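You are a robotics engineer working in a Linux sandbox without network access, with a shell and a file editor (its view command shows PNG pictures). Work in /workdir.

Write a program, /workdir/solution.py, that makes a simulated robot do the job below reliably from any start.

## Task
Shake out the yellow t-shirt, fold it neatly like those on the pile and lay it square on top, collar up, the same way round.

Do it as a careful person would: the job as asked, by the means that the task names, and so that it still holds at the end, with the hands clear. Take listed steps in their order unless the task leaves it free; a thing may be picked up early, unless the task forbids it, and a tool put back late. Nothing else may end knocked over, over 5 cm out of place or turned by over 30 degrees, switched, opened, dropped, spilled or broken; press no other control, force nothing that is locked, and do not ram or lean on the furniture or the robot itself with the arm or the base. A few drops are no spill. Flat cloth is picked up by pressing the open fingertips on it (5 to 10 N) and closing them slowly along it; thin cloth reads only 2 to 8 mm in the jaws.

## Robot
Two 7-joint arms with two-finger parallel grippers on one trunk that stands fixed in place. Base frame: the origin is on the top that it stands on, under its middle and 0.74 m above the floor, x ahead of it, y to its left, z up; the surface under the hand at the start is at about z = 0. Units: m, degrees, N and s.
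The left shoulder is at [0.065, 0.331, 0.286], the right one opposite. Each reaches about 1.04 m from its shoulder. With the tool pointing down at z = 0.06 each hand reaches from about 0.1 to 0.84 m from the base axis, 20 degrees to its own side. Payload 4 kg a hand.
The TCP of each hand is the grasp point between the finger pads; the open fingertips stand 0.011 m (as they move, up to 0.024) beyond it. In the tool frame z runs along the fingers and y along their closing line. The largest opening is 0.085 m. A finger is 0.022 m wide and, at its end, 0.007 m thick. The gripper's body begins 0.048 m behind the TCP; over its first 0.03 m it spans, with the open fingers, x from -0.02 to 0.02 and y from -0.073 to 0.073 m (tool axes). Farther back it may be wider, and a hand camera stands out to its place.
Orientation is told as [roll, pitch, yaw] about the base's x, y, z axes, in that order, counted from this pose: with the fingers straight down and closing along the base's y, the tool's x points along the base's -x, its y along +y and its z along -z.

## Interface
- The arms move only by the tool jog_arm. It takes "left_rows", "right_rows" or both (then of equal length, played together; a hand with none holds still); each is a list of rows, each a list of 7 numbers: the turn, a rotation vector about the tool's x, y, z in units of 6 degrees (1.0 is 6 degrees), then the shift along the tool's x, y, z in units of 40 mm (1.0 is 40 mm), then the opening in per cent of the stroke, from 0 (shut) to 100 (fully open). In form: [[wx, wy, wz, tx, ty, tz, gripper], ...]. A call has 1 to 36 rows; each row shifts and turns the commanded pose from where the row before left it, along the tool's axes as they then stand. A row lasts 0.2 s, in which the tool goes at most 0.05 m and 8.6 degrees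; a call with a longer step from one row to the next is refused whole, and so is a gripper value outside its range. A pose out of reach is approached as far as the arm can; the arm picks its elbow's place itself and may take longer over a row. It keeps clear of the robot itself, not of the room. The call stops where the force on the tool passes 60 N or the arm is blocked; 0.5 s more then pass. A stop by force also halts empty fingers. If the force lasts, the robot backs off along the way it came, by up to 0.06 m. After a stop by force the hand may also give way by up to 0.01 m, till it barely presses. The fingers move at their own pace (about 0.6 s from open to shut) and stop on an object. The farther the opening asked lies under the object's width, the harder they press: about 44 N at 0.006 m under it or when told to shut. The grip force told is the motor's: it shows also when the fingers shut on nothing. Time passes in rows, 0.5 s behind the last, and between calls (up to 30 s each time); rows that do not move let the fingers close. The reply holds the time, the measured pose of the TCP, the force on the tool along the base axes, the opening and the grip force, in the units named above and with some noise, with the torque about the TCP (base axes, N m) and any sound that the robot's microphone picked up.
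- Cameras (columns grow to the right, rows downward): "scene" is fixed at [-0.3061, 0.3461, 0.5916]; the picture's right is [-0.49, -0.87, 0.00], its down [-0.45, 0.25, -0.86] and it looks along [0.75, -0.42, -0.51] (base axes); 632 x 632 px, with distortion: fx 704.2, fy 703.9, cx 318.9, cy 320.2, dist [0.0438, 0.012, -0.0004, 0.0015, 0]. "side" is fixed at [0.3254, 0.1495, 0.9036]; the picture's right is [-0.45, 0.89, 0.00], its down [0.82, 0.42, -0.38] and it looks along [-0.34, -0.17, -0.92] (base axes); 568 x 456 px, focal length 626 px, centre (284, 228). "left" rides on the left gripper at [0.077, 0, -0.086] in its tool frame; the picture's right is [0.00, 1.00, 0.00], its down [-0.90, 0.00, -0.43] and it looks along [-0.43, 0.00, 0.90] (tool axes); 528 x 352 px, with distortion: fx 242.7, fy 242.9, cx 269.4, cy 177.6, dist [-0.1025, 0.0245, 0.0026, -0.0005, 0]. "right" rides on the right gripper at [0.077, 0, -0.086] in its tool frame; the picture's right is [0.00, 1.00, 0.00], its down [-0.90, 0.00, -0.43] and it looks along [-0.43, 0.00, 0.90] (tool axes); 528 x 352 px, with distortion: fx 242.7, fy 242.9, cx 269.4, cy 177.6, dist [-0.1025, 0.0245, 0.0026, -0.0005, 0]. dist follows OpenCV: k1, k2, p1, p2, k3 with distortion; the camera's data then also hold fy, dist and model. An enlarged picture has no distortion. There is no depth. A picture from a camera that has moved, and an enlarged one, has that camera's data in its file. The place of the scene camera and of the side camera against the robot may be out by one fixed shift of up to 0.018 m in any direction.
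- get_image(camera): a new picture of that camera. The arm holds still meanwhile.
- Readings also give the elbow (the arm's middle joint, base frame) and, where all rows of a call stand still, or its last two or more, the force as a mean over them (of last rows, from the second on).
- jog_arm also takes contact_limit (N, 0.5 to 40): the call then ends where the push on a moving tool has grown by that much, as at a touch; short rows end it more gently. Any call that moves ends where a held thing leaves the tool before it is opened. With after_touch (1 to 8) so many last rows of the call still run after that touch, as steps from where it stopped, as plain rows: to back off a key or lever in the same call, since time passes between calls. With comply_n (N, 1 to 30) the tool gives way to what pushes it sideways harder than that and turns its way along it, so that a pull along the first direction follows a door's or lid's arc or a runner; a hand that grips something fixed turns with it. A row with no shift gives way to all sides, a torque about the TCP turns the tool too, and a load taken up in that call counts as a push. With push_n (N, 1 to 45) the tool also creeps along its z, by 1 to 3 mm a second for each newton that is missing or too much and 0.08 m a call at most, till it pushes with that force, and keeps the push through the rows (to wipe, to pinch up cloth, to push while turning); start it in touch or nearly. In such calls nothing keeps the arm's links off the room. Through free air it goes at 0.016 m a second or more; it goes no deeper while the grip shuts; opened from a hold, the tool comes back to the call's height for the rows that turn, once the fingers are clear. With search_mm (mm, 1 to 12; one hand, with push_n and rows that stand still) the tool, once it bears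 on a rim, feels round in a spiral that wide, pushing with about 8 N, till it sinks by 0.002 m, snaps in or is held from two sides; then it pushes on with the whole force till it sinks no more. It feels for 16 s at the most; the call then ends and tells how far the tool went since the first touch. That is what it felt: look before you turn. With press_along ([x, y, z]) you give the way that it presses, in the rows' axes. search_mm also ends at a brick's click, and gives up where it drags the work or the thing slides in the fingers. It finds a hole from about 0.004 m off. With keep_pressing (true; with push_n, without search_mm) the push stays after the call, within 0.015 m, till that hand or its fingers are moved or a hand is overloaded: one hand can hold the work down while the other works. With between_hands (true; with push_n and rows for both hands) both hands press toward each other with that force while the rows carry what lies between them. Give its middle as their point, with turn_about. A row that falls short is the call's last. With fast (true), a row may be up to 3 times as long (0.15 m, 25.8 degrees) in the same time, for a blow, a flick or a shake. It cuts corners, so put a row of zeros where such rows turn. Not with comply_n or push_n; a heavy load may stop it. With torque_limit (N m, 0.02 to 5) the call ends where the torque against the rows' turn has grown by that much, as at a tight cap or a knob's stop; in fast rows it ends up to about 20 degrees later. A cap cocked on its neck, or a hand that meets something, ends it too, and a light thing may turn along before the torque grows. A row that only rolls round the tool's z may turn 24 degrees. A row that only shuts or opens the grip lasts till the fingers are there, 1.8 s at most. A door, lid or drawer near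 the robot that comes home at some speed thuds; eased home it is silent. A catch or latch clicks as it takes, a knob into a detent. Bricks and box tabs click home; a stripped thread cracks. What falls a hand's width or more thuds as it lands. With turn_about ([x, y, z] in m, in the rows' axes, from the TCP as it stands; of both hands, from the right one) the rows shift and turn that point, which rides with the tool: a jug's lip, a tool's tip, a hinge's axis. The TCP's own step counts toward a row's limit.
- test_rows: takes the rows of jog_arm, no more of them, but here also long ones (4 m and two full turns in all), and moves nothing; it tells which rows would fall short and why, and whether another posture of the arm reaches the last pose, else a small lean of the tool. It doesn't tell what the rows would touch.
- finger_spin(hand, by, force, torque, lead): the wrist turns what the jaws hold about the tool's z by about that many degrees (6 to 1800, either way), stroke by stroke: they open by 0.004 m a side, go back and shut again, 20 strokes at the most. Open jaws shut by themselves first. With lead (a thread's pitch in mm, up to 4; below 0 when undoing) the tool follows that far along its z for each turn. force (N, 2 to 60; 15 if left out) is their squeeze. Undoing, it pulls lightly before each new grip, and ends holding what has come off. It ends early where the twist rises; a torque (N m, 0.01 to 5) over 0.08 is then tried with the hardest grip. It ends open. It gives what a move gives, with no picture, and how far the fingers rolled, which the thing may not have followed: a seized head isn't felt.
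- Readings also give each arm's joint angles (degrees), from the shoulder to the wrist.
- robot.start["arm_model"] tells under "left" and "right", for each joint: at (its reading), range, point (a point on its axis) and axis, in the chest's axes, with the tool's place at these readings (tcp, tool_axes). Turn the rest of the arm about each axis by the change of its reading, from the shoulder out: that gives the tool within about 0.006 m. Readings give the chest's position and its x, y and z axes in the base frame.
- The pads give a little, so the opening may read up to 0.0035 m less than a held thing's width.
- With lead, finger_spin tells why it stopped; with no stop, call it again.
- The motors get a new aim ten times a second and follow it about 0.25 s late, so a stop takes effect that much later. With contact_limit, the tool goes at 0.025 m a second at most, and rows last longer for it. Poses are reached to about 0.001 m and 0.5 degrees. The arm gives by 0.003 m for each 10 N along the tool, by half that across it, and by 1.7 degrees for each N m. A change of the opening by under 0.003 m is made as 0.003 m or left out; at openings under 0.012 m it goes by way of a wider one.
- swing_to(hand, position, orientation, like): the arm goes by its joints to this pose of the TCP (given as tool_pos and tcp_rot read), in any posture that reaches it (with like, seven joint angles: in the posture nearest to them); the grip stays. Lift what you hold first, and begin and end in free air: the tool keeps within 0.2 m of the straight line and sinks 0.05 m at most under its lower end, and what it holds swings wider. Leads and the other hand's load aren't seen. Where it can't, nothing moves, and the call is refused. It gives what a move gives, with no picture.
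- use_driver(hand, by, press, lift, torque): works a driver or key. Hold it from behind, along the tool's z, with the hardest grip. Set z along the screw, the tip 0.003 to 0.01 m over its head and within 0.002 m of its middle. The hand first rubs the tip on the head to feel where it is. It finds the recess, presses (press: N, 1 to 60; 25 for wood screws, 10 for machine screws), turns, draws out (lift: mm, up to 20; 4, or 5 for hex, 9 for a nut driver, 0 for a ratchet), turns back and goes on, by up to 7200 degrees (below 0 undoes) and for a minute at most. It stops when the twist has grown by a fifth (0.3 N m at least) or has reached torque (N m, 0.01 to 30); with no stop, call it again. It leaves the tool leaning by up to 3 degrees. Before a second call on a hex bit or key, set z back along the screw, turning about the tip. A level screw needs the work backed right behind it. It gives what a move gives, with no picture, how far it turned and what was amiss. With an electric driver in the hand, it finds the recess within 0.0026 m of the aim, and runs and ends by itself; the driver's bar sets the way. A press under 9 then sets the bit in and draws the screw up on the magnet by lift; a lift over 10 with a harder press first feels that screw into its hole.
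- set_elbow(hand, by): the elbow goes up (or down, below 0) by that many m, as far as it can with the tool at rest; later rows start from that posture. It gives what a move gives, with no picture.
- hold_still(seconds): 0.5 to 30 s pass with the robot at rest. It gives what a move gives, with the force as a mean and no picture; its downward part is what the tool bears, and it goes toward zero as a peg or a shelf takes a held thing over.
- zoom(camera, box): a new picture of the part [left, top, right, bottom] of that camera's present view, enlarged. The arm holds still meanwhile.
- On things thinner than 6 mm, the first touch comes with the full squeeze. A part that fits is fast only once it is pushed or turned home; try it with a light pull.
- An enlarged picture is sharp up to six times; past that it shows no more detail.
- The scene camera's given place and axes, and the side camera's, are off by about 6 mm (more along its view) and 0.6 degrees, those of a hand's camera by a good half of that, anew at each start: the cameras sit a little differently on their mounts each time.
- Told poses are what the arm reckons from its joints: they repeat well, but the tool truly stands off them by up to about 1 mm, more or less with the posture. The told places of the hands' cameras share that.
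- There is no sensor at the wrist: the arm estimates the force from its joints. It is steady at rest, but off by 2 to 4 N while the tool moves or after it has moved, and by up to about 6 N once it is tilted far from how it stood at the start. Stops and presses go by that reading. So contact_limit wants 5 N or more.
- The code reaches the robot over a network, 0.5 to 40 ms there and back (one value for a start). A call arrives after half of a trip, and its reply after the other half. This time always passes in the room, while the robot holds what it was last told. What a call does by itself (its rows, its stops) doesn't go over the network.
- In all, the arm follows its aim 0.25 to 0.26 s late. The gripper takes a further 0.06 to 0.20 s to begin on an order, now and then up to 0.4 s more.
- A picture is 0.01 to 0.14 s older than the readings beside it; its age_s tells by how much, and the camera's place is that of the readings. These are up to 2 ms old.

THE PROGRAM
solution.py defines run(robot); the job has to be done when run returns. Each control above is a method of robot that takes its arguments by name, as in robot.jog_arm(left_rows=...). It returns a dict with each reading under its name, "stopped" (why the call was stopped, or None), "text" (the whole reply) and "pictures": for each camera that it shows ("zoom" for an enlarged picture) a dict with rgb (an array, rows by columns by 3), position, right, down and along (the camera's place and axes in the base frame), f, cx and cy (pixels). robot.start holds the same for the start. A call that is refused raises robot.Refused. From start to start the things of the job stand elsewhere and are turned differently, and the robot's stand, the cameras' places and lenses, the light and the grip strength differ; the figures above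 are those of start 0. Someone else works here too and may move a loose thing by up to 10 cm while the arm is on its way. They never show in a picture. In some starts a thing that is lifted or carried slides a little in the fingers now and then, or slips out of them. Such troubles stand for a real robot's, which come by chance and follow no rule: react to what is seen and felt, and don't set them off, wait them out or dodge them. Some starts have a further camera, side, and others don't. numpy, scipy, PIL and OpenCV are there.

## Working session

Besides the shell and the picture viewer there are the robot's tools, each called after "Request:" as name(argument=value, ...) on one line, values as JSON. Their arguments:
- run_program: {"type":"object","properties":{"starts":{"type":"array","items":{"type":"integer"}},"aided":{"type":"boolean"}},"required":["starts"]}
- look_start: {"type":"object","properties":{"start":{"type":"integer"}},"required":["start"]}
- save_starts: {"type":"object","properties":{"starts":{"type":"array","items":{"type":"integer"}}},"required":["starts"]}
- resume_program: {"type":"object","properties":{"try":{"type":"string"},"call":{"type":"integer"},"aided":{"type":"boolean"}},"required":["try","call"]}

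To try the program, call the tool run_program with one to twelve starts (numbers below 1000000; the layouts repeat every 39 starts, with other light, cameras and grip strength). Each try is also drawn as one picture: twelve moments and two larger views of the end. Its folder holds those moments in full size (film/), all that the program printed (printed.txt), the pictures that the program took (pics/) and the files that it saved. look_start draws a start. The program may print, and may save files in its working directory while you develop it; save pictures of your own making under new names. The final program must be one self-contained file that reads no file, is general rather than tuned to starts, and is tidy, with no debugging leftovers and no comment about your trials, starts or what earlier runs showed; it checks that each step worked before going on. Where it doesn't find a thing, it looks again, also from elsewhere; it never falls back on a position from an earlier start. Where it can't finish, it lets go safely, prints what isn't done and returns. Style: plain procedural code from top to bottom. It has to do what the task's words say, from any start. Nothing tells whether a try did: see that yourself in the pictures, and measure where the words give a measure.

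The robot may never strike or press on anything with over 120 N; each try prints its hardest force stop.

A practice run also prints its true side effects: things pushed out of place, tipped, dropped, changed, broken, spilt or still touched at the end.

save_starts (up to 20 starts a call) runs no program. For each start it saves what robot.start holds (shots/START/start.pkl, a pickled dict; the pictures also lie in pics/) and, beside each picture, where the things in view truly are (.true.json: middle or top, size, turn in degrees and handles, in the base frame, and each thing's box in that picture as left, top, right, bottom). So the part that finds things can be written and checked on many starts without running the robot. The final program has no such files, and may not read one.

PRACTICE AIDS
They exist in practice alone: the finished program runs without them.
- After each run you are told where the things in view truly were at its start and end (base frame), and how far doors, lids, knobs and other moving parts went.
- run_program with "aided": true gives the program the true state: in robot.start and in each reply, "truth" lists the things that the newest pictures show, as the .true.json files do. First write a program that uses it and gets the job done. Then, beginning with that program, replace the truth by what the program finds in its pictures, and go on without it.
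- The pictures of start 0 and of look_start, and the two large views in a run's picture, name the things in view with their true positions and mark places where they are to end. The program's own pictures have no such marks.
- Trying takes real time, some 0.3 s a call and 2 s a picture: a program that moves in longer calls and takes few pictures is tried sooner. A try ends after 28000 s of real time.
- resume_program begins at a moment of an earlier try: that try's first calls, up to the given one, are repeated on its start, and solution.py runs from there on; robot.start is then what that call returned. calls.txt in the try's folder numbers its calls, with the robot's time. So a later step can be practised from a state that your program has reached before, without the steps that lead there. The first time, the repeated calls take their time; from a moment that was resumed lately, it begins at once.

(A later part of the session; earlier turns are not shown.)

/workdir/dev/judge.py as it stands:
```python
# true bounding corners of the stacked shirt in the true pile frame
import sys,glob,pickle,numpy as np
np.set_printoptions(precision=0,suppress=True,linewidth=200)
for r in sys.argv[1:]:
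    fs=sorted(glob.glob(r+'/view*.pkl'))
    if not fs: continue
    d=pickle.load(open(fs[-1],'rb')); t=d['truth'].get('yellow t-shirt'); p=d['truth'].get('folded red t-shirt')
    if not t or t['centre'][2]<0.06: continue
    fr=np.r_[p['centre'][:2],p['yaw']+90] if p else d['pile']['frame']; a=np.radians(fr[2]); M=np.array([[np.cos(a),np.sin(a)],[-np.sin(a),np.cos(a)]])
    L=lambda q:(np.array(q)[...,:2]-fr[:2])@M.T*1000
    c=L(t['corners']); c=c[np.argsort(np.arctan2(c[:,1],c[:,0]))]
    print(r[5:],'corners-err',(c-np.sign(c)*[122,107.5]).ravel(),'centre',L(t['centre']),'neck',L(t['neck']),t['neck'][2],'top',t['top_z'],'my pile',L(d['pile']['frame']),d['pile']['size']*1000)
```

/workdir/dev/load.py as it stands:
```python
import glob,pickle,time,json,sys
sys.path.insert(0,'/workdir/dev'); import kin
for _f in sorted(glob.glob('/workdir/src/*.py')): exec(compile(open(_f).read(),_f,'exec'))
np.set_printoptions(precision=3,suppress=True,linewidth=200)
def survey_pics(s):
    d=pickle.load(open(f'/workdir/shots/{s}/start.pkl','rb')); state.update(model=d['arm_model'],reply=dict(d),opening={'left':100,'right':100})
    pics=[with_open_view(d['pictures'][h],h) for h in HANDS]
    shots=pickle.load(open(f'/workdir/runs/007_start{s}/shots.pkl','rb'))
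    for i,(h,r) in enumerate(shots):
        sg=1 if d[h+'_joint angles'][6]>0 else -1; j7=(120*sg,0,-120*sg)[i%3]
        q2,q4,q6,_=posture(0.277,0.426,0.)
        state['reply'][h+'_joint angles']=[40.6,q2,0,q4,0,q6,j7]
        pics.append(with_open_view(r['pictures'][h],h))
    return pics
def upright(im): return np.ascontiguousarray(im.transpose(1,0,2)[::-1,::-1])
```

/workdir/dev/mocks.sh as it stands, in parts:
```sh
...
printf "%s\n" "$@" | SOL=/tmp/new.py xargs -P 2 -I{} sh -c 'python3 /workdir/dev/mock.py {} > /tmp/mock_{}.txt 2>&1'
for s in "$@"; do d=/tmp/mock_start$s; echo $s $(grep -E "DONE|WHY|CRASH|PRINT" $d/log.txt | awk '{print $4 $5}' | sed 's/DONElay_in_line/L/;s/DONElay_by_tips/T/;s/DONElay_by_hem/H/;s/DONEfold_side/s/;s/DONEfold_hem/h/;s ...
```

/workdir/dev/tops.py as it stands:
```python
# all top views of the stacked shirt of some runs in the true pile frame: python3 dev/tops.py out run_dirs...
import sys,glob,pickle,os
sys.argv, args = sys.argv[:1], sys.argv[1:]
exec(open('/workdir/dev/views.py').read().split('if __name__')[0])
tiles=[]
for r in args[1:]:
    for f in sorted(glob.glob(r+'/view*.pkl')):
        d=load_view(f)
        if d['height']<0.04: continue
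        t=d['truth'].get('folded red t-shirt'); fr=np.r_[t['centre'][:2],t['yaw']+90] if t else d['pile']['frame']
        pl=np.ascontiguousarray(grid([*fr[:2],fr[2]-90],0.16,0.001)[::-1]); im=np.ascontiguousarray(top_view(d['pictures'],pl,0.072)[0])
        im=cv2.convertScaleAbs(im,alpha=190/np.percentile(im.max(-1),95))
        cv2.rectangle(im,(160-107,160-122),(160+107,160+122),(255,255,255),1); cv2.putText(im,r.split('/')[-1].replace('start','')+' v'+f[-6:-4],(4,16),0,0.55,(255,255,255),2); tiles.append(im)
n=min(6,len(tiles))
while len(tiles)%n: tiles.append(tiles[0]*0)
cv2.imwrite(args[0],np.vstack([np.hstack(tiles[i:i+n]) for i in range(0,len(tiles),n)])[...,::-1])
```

Request:
run_program(starts=[198,204,222,195,207,218,202,209,231,212,216,213], aided=true)

```text
start 198: the program ran to its end; ended at 701 s after 248 calls; force stops 0; side effects: none; picture: runs/033_start198/film.png
truly, at the start (base frame, m): yellow t-shirt middle [0.251, 0.087, 0.03], its own corners (two of the hem, then the upper outer ends) [[0.194, 0.145, 0.002], [0.226, 0.068, 0.005], [0.196, 0.02, 0.001], [0.249, 0.192, 0.001]], the middle of its top edge [0.323, 0.015, 0.009], 17% lying open
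truly, at the end (base frame, m): yellow t-shirt middle [-0.116, -0.185, 0.078], its own corners (two of the hem, then the upper outer ends) [[0.001, -0.221, 0.087], [-0.07, -0.294, 0.081], [-0.18, -0.257, 0.073], [-0.088, -0.232, 0.076]], the middle of its top edge [-0.039, -0.211, 0.084], 25% lying open; folded red t-shirt middle [-0.123, -0.189, 0.052], turned -135.0 degrees; folded cream t-shirt middle [-0.115, -0.197, 0.031], turned -134.0 degrees; folded green t-shirt middle [-0.119, -0.189, 0.01], turned -136.0 degrees
trying again: the arm was stopped: stopped in row 16 (right hand): the arm was blocked; the commanded pose is now the measured one
trying again: the arm was stopped: stopped in row 18 (right hand): the arm was blocked (upper arm on something outside); the commanded pose is now the measured one
CRASH SystemError('too long')

start 204: the program ran to its end; ended at 703 s after 227 calls; force stops 0; side effects: wash tee is still touched; picture: runs/033_start204/film.png
truly, at the start (base frame, m): yellow t-shirt middle [0.263, -0.144, 0.03], its own corners (two of the hem, then the upper outer ends) [[0.23, -0.071, 0.002], [0.234, -0.154, 0.005], [0.19, -0.189, 0.001], [0.297, -0.045, 0.001]], the middle of its top edge [0.307, -0.236, 0.009], 18% lying open
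truly, at the end (base frame, m): yellow t-shirt middle [0.331, -0.037, 0.344], its own corners (two of the hem, then the upper outer ends) [[0.391, -0.003, 0.238], [0.513, 0.159, 0.485], [0.386, 0.039, 0.126], [0.165, -0.24, 0.487]], the middle of its top edge [0.231, -0.145, 0.25], 21% lying open
trying again: not all layers are in the fingers
not done: the collar does not show in the middle on top
CRASH SystemError('too long')

start 222: the program ran to its end; ended at 700 s after 246 calls; force stops 0; side effects: wash tee is still touched; picture: runs/033_start222/film.png
truly, at the start (base frame, m): yellow t-shirt middle [0.263, -0.068, 0.03], its own corners (two of the hem, then the upper outer ends) [[0.251, 0.011, 0.002], [0.232, -0.069, 0.005], [0.18, -0.091, 0.001], [0.323, 0.019, 0.001]], the middle of its top edge [0.28, -0.168, 0.009], 17% lying open
truly, at the end (base frame, m): yellow t-shirt middle [0.416, 0.182, 0.142], its own corners (two of the hem, then the upper outer ends) [[0.595, 0.132, 0.374], [0.25, 0.146, 0.381], [0.242, 0.194, 0.001], [0.591, 0.191, 0.006]], the middle of its top edge [0.408, 0.297, 0.002], 32% lying open
trying again: the yellow shirt was not found
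CRASH SystemError('too long')

start 195: the program ran to its end; ended at 702 s after 203 calls; force stops 0; side effects: wash tee is still touched; picture: runs/033_start195/film.png
truly, at the start (base frame, m): yellow t-shirt middle [0.197, 0.039, 0.03], its own corners (two of the hem, then the upper outer ends) [[0.125, 0.004, 0.002], [0.208, 0.01, 0.005], [0.244, -0.034, 0.001], [0.097, 0.071, 0.001]], the middle of its top edge [0.288, 0.085, 0.009], 18% lying open; folded red t-shirt middle [0.472, -0.264, 0.052], turned -45.0 degrees; folded cream t-shirt middle [0.48, -0.256, 0.031], turned -44.0 degrees; folded green t-shirt middle [0.472, -0.26, 0.01], turned -46.0 degrees
truly, at the end (base frame, m): yellow t-shirt middle [0.468, 0.058, 0.014], its own corners (two of the hem, then the upper outer ends) [[0.322, -0.076, 0.002], [0.658, -0.099, 0.002], [0.651, -0.08, 0.007], [0.315, 0.333, 0.029]], the middle of its top edge [0.425, 0.084, 0.002], 41% lying open; folded cream t-shirt middle [0.48, -0.256, 0.031], turned -44.0 degrees; folded red t-shirt middle [0.472, -0.264, 0.052], turned -45.0 degrees; folded green t-shirt middle [0.472, -0.26, 0.01], turned -46.0 degrees
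trying again: the cloth is not in the fingers
while letting go: the left hand did not get to its place
CRASH SystemError('too long')

start 207: the program ran to its end; ended at 701 s after 198 calls; force stops 0; side effects: none; picture: runs/033_start207/film.png
truly, at the start (base frame, m): yellow t-shirt middle [0.105, 0.184, 0.03], its own corners (two of the hem, then the upper outer ends) [[0.041, 0.135, 0.002], [0.121, 0.157, 0.005], [0.165, 0.122, 0.001], [0.001, 0.195, 0.001]], the middle of its top edge [0.185, 0.247, 0.009], 18% lying open; folded red t-shirt middle [0.436, -0.158, 0.052], turned -45.0 degrees; folded cream t-shirt middle [0.445, -0.15, 0.031], turned -44.0 degrees; folded green t-shirt middle [0.436, -0.154, 0.01], turned -46.0 degrees
truly, at the end (base frame, m): yellow t-shirt middle [0.496, 0.144, 0.015], its own corners (two of the hem, then the upper outer ends) [[0.711, -0.027, 0.005], [0.507, 0.057, 0.002], [0.262, 0.301, 0.026], [0.641, 0.034, 0.001]], the middle of its top edge [0.459, 0.186, 0.002], 34% lying open; folded red t-shirt middle [0.436, -0.158, 0.052], turned -45.0 degrees; folded cream t-shirt middle [0.445, -0.15, 0.031], turned -44.0 degrees; folded green t-shirt middle [0.436, -0.154, 0.01], turned -46.0 degrees
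trying again: the arm was stopped: stopped in row 8 (left hand): the arm was blocked; the commanded pose is now the measured one
CRASH SystemError('too long')

start 218: the program ran to its end; ended at 702 s after 253 calls; force stops 0; side effects: none; picture: runs/033_start218/film.png
truly, at the start (base frame, m): yellow t-shirt middle [0.501, 0.077, 0.03], its own corners (two of the hem, then the upper outer ends) [[0.51, -0.003, 0.002], [0.532, 0.077, 0.005], [0.585, 0.097, 0.001], [0.438, -0.007, 0.001]], the middle of its top edge [0.488, 0.178, 0.009], 18% lying open
truly, at the end (base frame, m): yellow t-shirt middle [0.373, -0.076, 0.013], its own corners (two of the hem, then the upper outer ends) [[0.28, -0.09, 0.022], [0.318, -0.146, 0.022], [0.33, -0.12, 0.013], [0.345, -0.104, 0.017]], the middle of its top edge [0.308, -0.116, 0.005], 27% lying open
trying again: not all layers are in the fingers
CRASH SystemError('too long')

start 202: the program ran to its end; ended at 469 s after 175 calls; force stops 0; side effects: none; picture: runs/033_start202/film.png
truly, at the start (base frame, m): yellow t-shirt middle [0.206, -0.028, 0.03], its own corners (two of the hem, then the upper outer ends) [[0.144, -0.079, 0.002], [0.222, -0.054, 0.005], [0.268, -0.088, 0.001], [0.101, -0.021, 0.001]], the middle of its top edge [0.284, 0.037, 0.009], 17% lying open; folded red t-shirt middle [0.542, -0.335, 0.052], turned -45.0 degrees; folded cream t-shirt middle [0.551, -0.327, 0.031], turned -44.0 degrees; folded green t-shirt middle [0.542, -0.331, 0.01], turned -46.0 degrees
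truly, at the end (base frame, m): yellow t-shirt middle [0.545, -0.344, 0.074], its own corners (two of the hem, then the upper outer ends) [[0.565, -0.216, 0.073], [0.638, -0.322, 0.076], [0.583, -0.291, 0.074], [0.524, -0.28, 0.07]], the middle of its top edge [0.634, -0.243, 0.051], 31% lying open; folded red t-shirt middle [0.542, -0.335, 0.052], turned -45.0 degrees; folded cream t-shirt middle [0.551, -0.327, 0.031], turned -44.0 degrees
The yellow shirt lies folded on the pile.

start 209: the program ran to its end; ended at 702 s after 235 calls; force stops 0; side effects: wash tee is still touched; picture: runs/033_start209/film.png
truly, at the start (base frame, m): yellow t-shirt middle [0.266, -0.048, 0.03], its own corners (two of the hem, then the upper outer ends) [[0.195, -0.086, 0.002], [0.277, -0.077, 0.005], [0.315, -0.119, 0.001], [0.165, -0.02, 0.001]], the middle of its top edge [0.356, 0.001, 0.009], 18% lying open; folded red t-shirt middle [0.542, -0.335, 0.052], turned -45.0 degrees; folded cream t-shirt middle [0.551, -0.327, 0.031], turned -44.0 degrees
truly, at the end (base frame, m): yellow t-shirt middle [0.279, 0.021, 0.005], its own corners (two of the hem, then the upper outer ends) [[0.57, -0.063, 0.002], [0.322, -0.273, 0.011], [0.076, -0.009, 0.001], [0.32, 0.238, 0.017]], the middle of its top edge [0.14, 0.192, 0.002], 88% lying open
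trying again: the right hand did not get to its place
CRASH SystemError('too long')

start 231: the program ran to its end; ended at 459 s after 165 calls; force stops 0; side effects: none; picture: runs/033_start231/film.png
truly, at the start (base frame, m): yellow t-shirt middle [0.275, 0.074, 0.03], its own corners (two of the hem, then the upper outer ends) [[0.204, 0.037, 0.002], [0.286, 0.046, 0.005], [0.324, 0.003, 0.001], [0.174, 0.103, 0.001]], the middle of its top edge [0.365, 0.123, 0.009], 18% lying open; folded red t-shirt middle [0.542, -0.335, 0.052], turned -45.0 degrees; folded cream t-shirt middle [0.551, -0.327, 0.031], turned -44.0 degrees; folded green t-shirt middle [0.542, -0.331, 0.01], turned -46.0 degrees
truly, at the end (base frame, m): yellow t-shirt middle [0.529, -0.347, 0.074], its own corners (two of the hem, then the upper outer ends) [[0.555, -0.244, 0.07], [0.622, -0.334, 0.078], [0.609, -0.369, 0.076], [0.494, -0.272, 0.073]], the middle of its top edge [0.627, -0.249, 0.062], 31% lying open; folded red t-shirt middle [0.542, -0.335, 0.052], turned -45.0 degrees; folded cream t-shirt middle [0.551, -0.327, 0.031], turned -44.0 degrees
The yellow shirt lies folded on the pile.

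start 212: the program ran to its end; ended at 702 s after 235 calls; force stops 0; side effects: wash tee is still touched; picture: runs/033_start212/film.png
truly, at the start (base frame, m): yellow t-shirt middle [0.291, -0.123, 0.03], its own corners (two of the hem, then the upper outer ends) [[0.211, -0.132, 0.002], [0.291, -0.154, 0.005], [0.31, -0.207, 0.001], [0.207, -0.059, 0.001]], the middle of its top edge [0.392, -0.11, 0.009], 18% lying open; folded red t-shirt middle [0.542, -0.405, 0.052], turned -45.0 degrees; folded cream t-shirt middle [0.551, -0.397, 0.031], turned -44.0 degrees; folded green t-shirt middle [0.542, -0.401, 0.01], turned -46.0 degrees
truly, at the end (base frame, m): yellow t-shirt middle [0.262, -0.032, 0.328], its own corners (two of the hem, then the upper outer ends) [[0.437, 0.02, 0.564], [0.139, -0.145, 0.533], [0.11, -0.131, 0.176], [0.417, 0.032, 0.18]], the middle of its top edge [0.262, -0.028, 0.117], 14% lying open
trying again: the fingers did not get hold of the cloth
trying again: the cloth is not in the fingers
CRASH SystemError('too long')

start 216: the program ran to its end; ended at 630 s after 218 calls; force stops 0; side effects: none; picture: runs/033_start216/film.png
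truly, at the start (base frame, m): yellow t-shirt middle [0.26, -0.082, 0.03], its own corners (two of the hem, then the upper outer ends) [[0.18, -0.09, 0.002], [0.259, -0.113, 0.005], [0.278, -0.166, 0.001], [0.177, -0.018, 0.001]], the middle of its top edge [0.361, -0.071, 0.009], 18% lying open; folded red t-shirt middle [0.542, -0.405, 0.052], turned -45.0 degrees; folded cream t-shirt middle [0.551, -0.397, 0.031], turned -44.0 degrees; folded green t-shirt middle [0.542, -0.401, 0.01], turned -46.0 degrees
truly, at the end (base frame, m): yellow t-shirt middle [0.536, -0.42, 0.077], its own corners (two of the hem, then the upper outer ends) [[0.513, -0.332, 0.067], [0.633, -0.406, 0.071], [0.62, -0.38, 0.075], [0.521, -0.362, 0.065]], the middle of its top edge [0.635, -0.311, 0.045], 31% lying open; folded red t-shirt middle [0.542, -0.405, 0.052], turned -45.0 degrees; folded cream t-shirt middle [0.551, -0.397, 0.031], turned -44.0 degrees
trying again: the arm was stopped: stopped in row 5 (left hand): the held thing left the tool; the commanded pose is now the measured one
The yellow shirt lies folded on the pile.

start 213: the program ran to its end; ended at 474 s after 168 calls; force stops 0; side effects: none; picture: runs/033_start213/film.png
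truly, at the start (base frame, m): yellow t-shirt middle [0.279, 0.113, 0.03], its own corners (two of the hem, then the upper outer ends) [[0.259, 0.035, 0.002], [0.307, 0.102, 0.005], [0.364, 0.102, 0.001], [0.19, 0.057, 0.001]], the middle of its top edge [0.302, 0.213, 0.009], 18% lying open
truly, at the end (base frame, m): yellow t-shirt middle [0.734, 0.022, 0.074], its own corners (two of the hem, then the upper outer ends) [[0.686, 0.13, 0.069], [0.806, 0.123, 0.069], [0.82, 0.076, 0.076], [0.708, 0.044, 0.067]], the middle of its top edge [0.736, 0.153, 0.064], 29% lying open; folded red t-shirt middle [0.72, 0.047, 0.052], turned 0.0 degrees; folded cream t-shirt middle [0.721, 0.058, 0.031], turned 1.0 degrees; folded green t-shirt middle [0.717, 0.049, 0.01], turned -1.0 degrees
The yellow shirt lies folded on the pile.
```

```bash
cd /workdir; for s in 198 204 222 195 207 218 202 209 231 212 216 213; do d=runs/033_start$s; echo "$s L$((s%39))" $(grep -E "DONE|NO ROOM|CRASH|PRINT|STOPPED" $d/log.txt | awk '{print $4 $5 $6"@"$1}' | sed 's/DONElay_in_line/L/;s/DONElay_by_tips/T/;s/DONElay_by_hem/H/;s/DONEfold_side/s/;s/DONEfold_hem/h/;s/DONEstack/K/;s/NOROOMeasiest@.*/-/;s/NOROOMlay_by_tips@.*/(t)/;s/NOROOMlay_by_hem@.*/(h)/;s/NOROOM.*/(n)/;s/CRASH.*/!/;s/PRINTThe.*/./;s/PRINTtrying.*@/?@/' | tr '\n' ' ') "real" $(tail -1 $d/log.txt | awk '{print $2}'); done; python3 dev/judge.py runs/033_start202 runs/033_start231 runs/033_start216 runs/033_start213 runs/033_start198
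```

```text
198 L3 L@139 L@200 STOPPEDjog_armstopped@215 ?@229 T@280 T@337 T@390 T@450 H@507 s@534 s@563 h@583 (n) STOPPEDjog_armstopped@603 ?@613 (n) ! real 5581
204 L9 L@151 L@181 T@252 (t) T@314 H@348 s@369 s@396 h@421 (n) (n) ?@467 (n) (n) K@570 PRINTnotdone:@573 L@609 L@657 ! real 5800
222 L27 L@131 L@165 T@220 T@293 T@367 T@424 T@497 H@552 ?@564 T@647 ! real 5426
195 L0 L@120 L@166 T@233 T@291 (t) (t) (t) (t) L@386 ?@446 PRINTwhileletting@460 L@489 T@550 (t) (t) (t) (t) L@648 (t) ! real 6278
207 L12 L@128 L@185 (t) T@264 (t) T@332 H@372 T@446 (h) (h) T@525 (h) (h) STOPPEDjog_armstopped@605 ?@607 L@649 (t) (t) ! real 6236
218 L23 L@139 L@174 T@227 T@272 T@354 T@400 H@446 T@499 H@540 s@567 s@605 h@636 (n) ?@675 (n) ! real 6375
202 L7 L@122 L@169 T@225 T@273 H@335 s@365 s@391 h@423 K@463 . real 4510
209 L14 L@116 L@167 T@226 T@278 ?@343 T@409 L@443 T@513 T@574 H@619 (t) T@681 ! real 6588
231 L36 L@117 L@155 T@210 T@257 H@318 s@353 s@377 h@399 K@453 . real 4631
212 L17 L@120 L@159 T@203 T@254 T@320 (h) ?@352 (h) ?@402 L@433 (t) L@489 T@541 T@604 H@649 (t) ! real 6276
216 L21 L@127 L@160 STOPPEDjog_armstopped@208 ?@210 L@234 T@281 T@328 H@385 (t) T@454 H@503 s@529 s@551 h@573 K@627 . real 5834
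213 L18 L@118 L@157 T@206 T@250 T@320 H@354 s@384 s@410 h@438 K@471 . real 5023
033_start202 corners-err [  7.  -5.   3.   4.  -8.  -6.  15. -10.] centre [-4. -8.] neck [130.   0.] 0.051 top 0.095 my pile [ 9. -2.] [232. 209.]
033_start231 corners-err [ -4.   1. -21.   5.  -7.  -4.   2.   2.] centre [-18.   1.] neck [121.   1.] 0.062 top 0.095 my pile [-1. -1.] [229. 208.]
033_start216 corners-err [  5.   1.  -2.  -5.  10. -23.   5. -12.] centre [-15.  -6.] neck [132.   1.] 0.045 top 0.117 my pile [ 3. -3.] [229. 206.]
033_start213 corners-err [-10.   8. -37. -22. -20. -30.  -2. -12.] centre [-25. -14.] neck [106. -16.] 0.064 top 0.098 my pile [-5. -6.] [234. 210.]
```

```bash
cd /workdir; cat dev/views.py; grep -E "STOPPED|TEXT|PRINT|NOT HELD|REFUSED" runs/033_start*/log.txt | cut -c10-420
```

```text
# contact sheet of top views: python3 dev/views.py out run_dir [run_dir...]
import sys, glob, pickle
exec(open("dev/load.py").read())
def load_view(f):
    d = pickle.load(open(f, "rb"))
    for p in d["pictures"]: p["open"] = np.float32(p["open"])
    return d
def tile(d, half=0.36, px=300, label=""):
    places = grid([*d["middle"], -90], half, 2 * half / px)[::-1]   # x up, y left
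    places = np.ascontiguousarray(places)
    img, _ = top_view(d["pictures"], places, d["height"])
    t = d["truth"].get("yellow t-shirt")
    def pix(p):
        q = local(np.r_[d["middle"], -90], np.array(p[:2]))
        return int((q[0] + half) / (2 * half) * px), int((half - q[1]) / (2 * half) * px)
    img = np.ascontiguousarray(img)
    if t:
        for c, col in zip(t["own_corners"], [(255, 0, 0), (0, 0, 255), (0, 255, 255), (255, 0, 255)]):
            cv2.circle(img, pix(c), 4, col, 1)
        cv2.circle(img, pix(t["neck"]), 4, (255, 255, 255), 1)
    cv2.putText(img, label, (2, 12), 0, 0.42, (255, 255, 255), 1)
    return img
def make_view(d):
    state.update({k: v for k, v in d["room"].items()}); state["pile"] = d["pile"]
    places = grid([*d["middle"], 0], 0.45, CELL)
    colours, _, outline, mask = shirt_patch(d["pictures"], places, d["height"], 7)
    return {"pictures": d["pictures"], "places": places, "colours": colours, "mask": mask, "height": d["height"],
            "outline": places[outline[:, 1], outline[:, 0]], "depth": depth_inside(mask, CELL), "area": mask.sum() * CELL ** 2}
if __name__ == "__main__":
    rows = []
    cols = int(sys.argv[2]); px = int(sys.argv[3])
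    tiles = []
    for r in sys.argv[4:]:
        fs = sorted(glob.glob(r + "/view*.pkl")) if not r.endswith(".pkl") else [r]
        for f in fs:
            d = load_view(f)
            tiles.append(tile(d, px=px, label="%s v%s %s #%d" % (f.split("start")[-1].split("/")[0], f[-6:-4], d["tag"], d["call"])))
        if not r.endswith(".pkl"):
            while len(tiles) % cols: tiles.append(np.zeros_like(tiles[0]))
    while len(tiles) % cols: tiles.append(np.zeros_like(tiles[0]))
    sheet = np.vstack([np.hstack(tiles[i:i + cols]) for i in range(0, len(tiles), cols)])
    cv2.imwrite(sys.argv[1], sheet[..., ::-1])
start195/log.txt:  446 4513 #134 NOT HELD l[ 0.381  0.263  0.478 68.581] F[-1.2, 0.1, 1.9] w0.0/22 e0.01 r[   0.089   -0.237    0.48  -112.943] F[0.0, -0.1, -0.9] w3.5/22 e0.47
start195/log.txt:  446 4513 #134 PRINT trying again: the cloth is not in the fingers
start195/log.txt:  458 4661 #140 TEXT jog_arm left hand out of reach, approached as far as the arm can: row 4 (row 4: the arm would meet the robot's body; short by 0.008 m and 2.0 degrees) | left joints allow a turn about the tool's z of: [0.0, 0.0] | right joints allow a turn about the tool's z of: [200.0, -160.0] l[-0.0398, 0.0393, 0.4612] q[86.2, 0.8, -23.8, 77.5, 1.4, 101.9, 99.0] r[0.5104, -0.0755, 0.60
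start195/log.txt:  460 4661 #140 REFUSED swing_to it found no way there; nothing moved
start195/log.txt:  460 4661 #140 PRINT while letting go: the left hand did not get to its place
start195/log.txt:  464 4698 #141 REFUSED swing_to it found no way there; nothing moved
start195/log.txt:  469 4764 #144 TEXT jog_arm left hand out of reach, approached as far as the arm can: row 2 (row 2: the arm would meet the robot's body; short by 0.035 m and 4.0 degrees) | left joints allow a turn about the tool's z of: [0.0, -10.0] | right joints allow a turn about the tool's z of: [210.0, -150.0] l[-0.0415, 0.0452, 0.4704] q[37.8, 14.7, -94.6, 75.2, 16.0, 106.0, 80.9] r[0.5371, -0.0839, 
start198/log.txt:  215 1514 #75 STOPPED jog_arm stopped in row 16 (right hand): the arm was blocked; the commanded pose is now the measured one [([0.2724, 0.3088, 0.2884], [0.4, 2.1, -1.6]), ([0.1757, -0.1711, 0.3413], [0.2, 0.8, 0.4])]
start198/log.txt:  229 1514 #75 PRINT trying again: the arm was stopped: stopped in row 16 (right hand): the arm was blocked; the commanded pose is now the measured one
start198/log.txt:  603 4998 #215 STOPPED jog_arm stopped in row 18 (right hand): the arm was blocked (upper arm on something outside); the commanded pose is now the measured one [([0.2634, 0.325, 0.2631], [0.7, 2.4, -0.8]), ([0.1965, -0.1791, 0.3335], [0.2, 0.0, -1.7])]
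start198/log.txt:  613 4998 #215 PRINT trying again: the arm was stopped: stopped in row 18 (right hand): the arm was blocked (upper arm on something outside); the commanded pose is now the measured one
start202/log.txt:  469 4510 #175 PRINT The yellow shirt lies folded on the pile.
start204/log.txt:  467 4028 #151 PRINT trying again: not all layers are in the fingers
start204/log.txt:  573 4786 #188 PRINT not done: the collar does not show in the middle on top
start207/log.txt:  605 5738 #173 STOPPED jog_arm stopped in row 8 (left hand): the arm was blocked; the commanded pose is now the measured one [([-0.1845, 0.2897, 0.4389], [19.0, 7.8, -0.6]), ([0.0262, 0.0174, 0.4489], [5.2, 16.2, -3.8])]
start207/log.txt:  607 5738 #173 PRINT trying again: the arm was stopped: stopped in row 8 (left hand): the arm was blocked; the commanded pose is now the measured one
start209/log.txt:  321 3934 #99 REFUSED swing_to it found no way there; nothing moved
start209/log.txt:  324 4008 #101 REFUSED swing_to it found no way there; nothing moved
start209/log.txt:  339 4260 #107 TEXT jog_arm right hand out of reach, approached as far as the arm can: row 5 (row 5: joint 1 at its end (1 is at the shoulder); short by 0.008 m and 0.0 degrees) | left joints allow a turn about the tool's z of: [210.0, -310.0] | right joints allow a turn about the tool's z of: [190.0, -160.0] l[0.2635, 0.2445, 0.0347] q[27.2, 29.3, 4.4, 141.8, -4.2, 15.5, 55.9] r[0.6295, -0
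start209/log.txt:  343 4290 #108 REFUSED swing_to it found no way there; nothing moved
start209/log.txt:  343 4290 #108 PRINT trying again: the right hand did not get to its place
start209/log.txt:  345 4340 #110 TEXT jog_arm right hand out of reach, approached as far as the arm can: row 5 (row 5: joint 1 at its end (1 is at the shoulder); short by 0.02 m and 0.0 degrees) | right joints allow a turn about the tool's z of: [190.0, -160.0] l[0.2631, 0.2441, 0.2008] q[25.9, 1.4, 1.9, 127.6, 1.2, 57.3, 50.4] r[0.6305, -0.0779, 0.0606] q[175.2, -82.8, 89.5, 65.0, 83.5, 93.1, 15.4]
start212/log.txt:  352 4059 #113 PRINT trying again: the fingers did not get hold of the cloth
start212/log.txt:  392 4131 #128 REFUSED swing_to it found no way there; nothing moved
start212/log.txt:  400 4213 #131 REFUSED swing_to it found no way there; nothing moved
start212/log.txt:  402 4239 #132 NOT HELD l[  0.393   0.089   0.542 108.528] F[-0.6, -1.6, 0.2] w0.0/0 e0.00 r[   0.189   -0.141    0.542 -191.162] F[0.7, 0.2, 0.4] w4.0/24 e0.19
start212/log.txt:  402 4239 #132 PRINT trying again: the cloth is not in the fingers
start212/log.txt:  407 4294 #134 REFUSED swing_to it found no way there; nothing moved
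start212/log.txt:  412 4357 #136 REFUSED swing_to it found no way there; nothing moved
start212/log.txt:  417 4411 #138 REFUSED swing_to it found no way there; nothing moved
start213/log.txt:  474 5023 #168 PRINT The yellow shirt lies folded on the pile.
start216/log.txt:  208 2074 #61 STOPPED jog_arm stopped in row 5 (left hand): the held thing left the tool; the commanded pose is now the measured one [([0.3523, 0.084, 0.2101], [0.2, 1.1, 0.9]), ([0.6739, -0.2506, 0.214], [-1.4, -2.6, -1.8])]
start216/log.txt:  210 2074 #61 PRINT trying again: the arm was stopped: stopped in row 5 (left hand): the held thing left the tool; the commanded pose is now the measured one
start216/log.txt:  630 5834 #218 PRINT The yellow shirt lies folded on the pile.
start218/log.txt:  675 6322 #240 PRINT trying again: not all layers are in the fingers
start222/log.txt:  474 4047 #150 REFUSED swing_to it found no way there; nothing moved
start222/log.txt:  564 4768 #194 PRINT trying again: the yellow shirt was not found
start231/log.txt:  459 4631 #165 PRINT The yellow shirt lies folded on the pile.
```

```bash
cd /workdir; python3 dev/views.py v/a.png 12 160 runs/033_start198 runs/033_start204 runs/033_start222 runs/033_start195 runs/033_start207 runs/033_start218; python3 dev/views.py v/b.png 12 160 runs/033_start202 runs/033_start209 runs/033_start231 runs/033_start212 runs/033_start216 runs/033_start213; python3 dev/tops.py v/c.png runs/033_start202 runs/033_start231 runs/033_start216 runs/033_start213 runs/033_start198
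```

```text
(no output)
```

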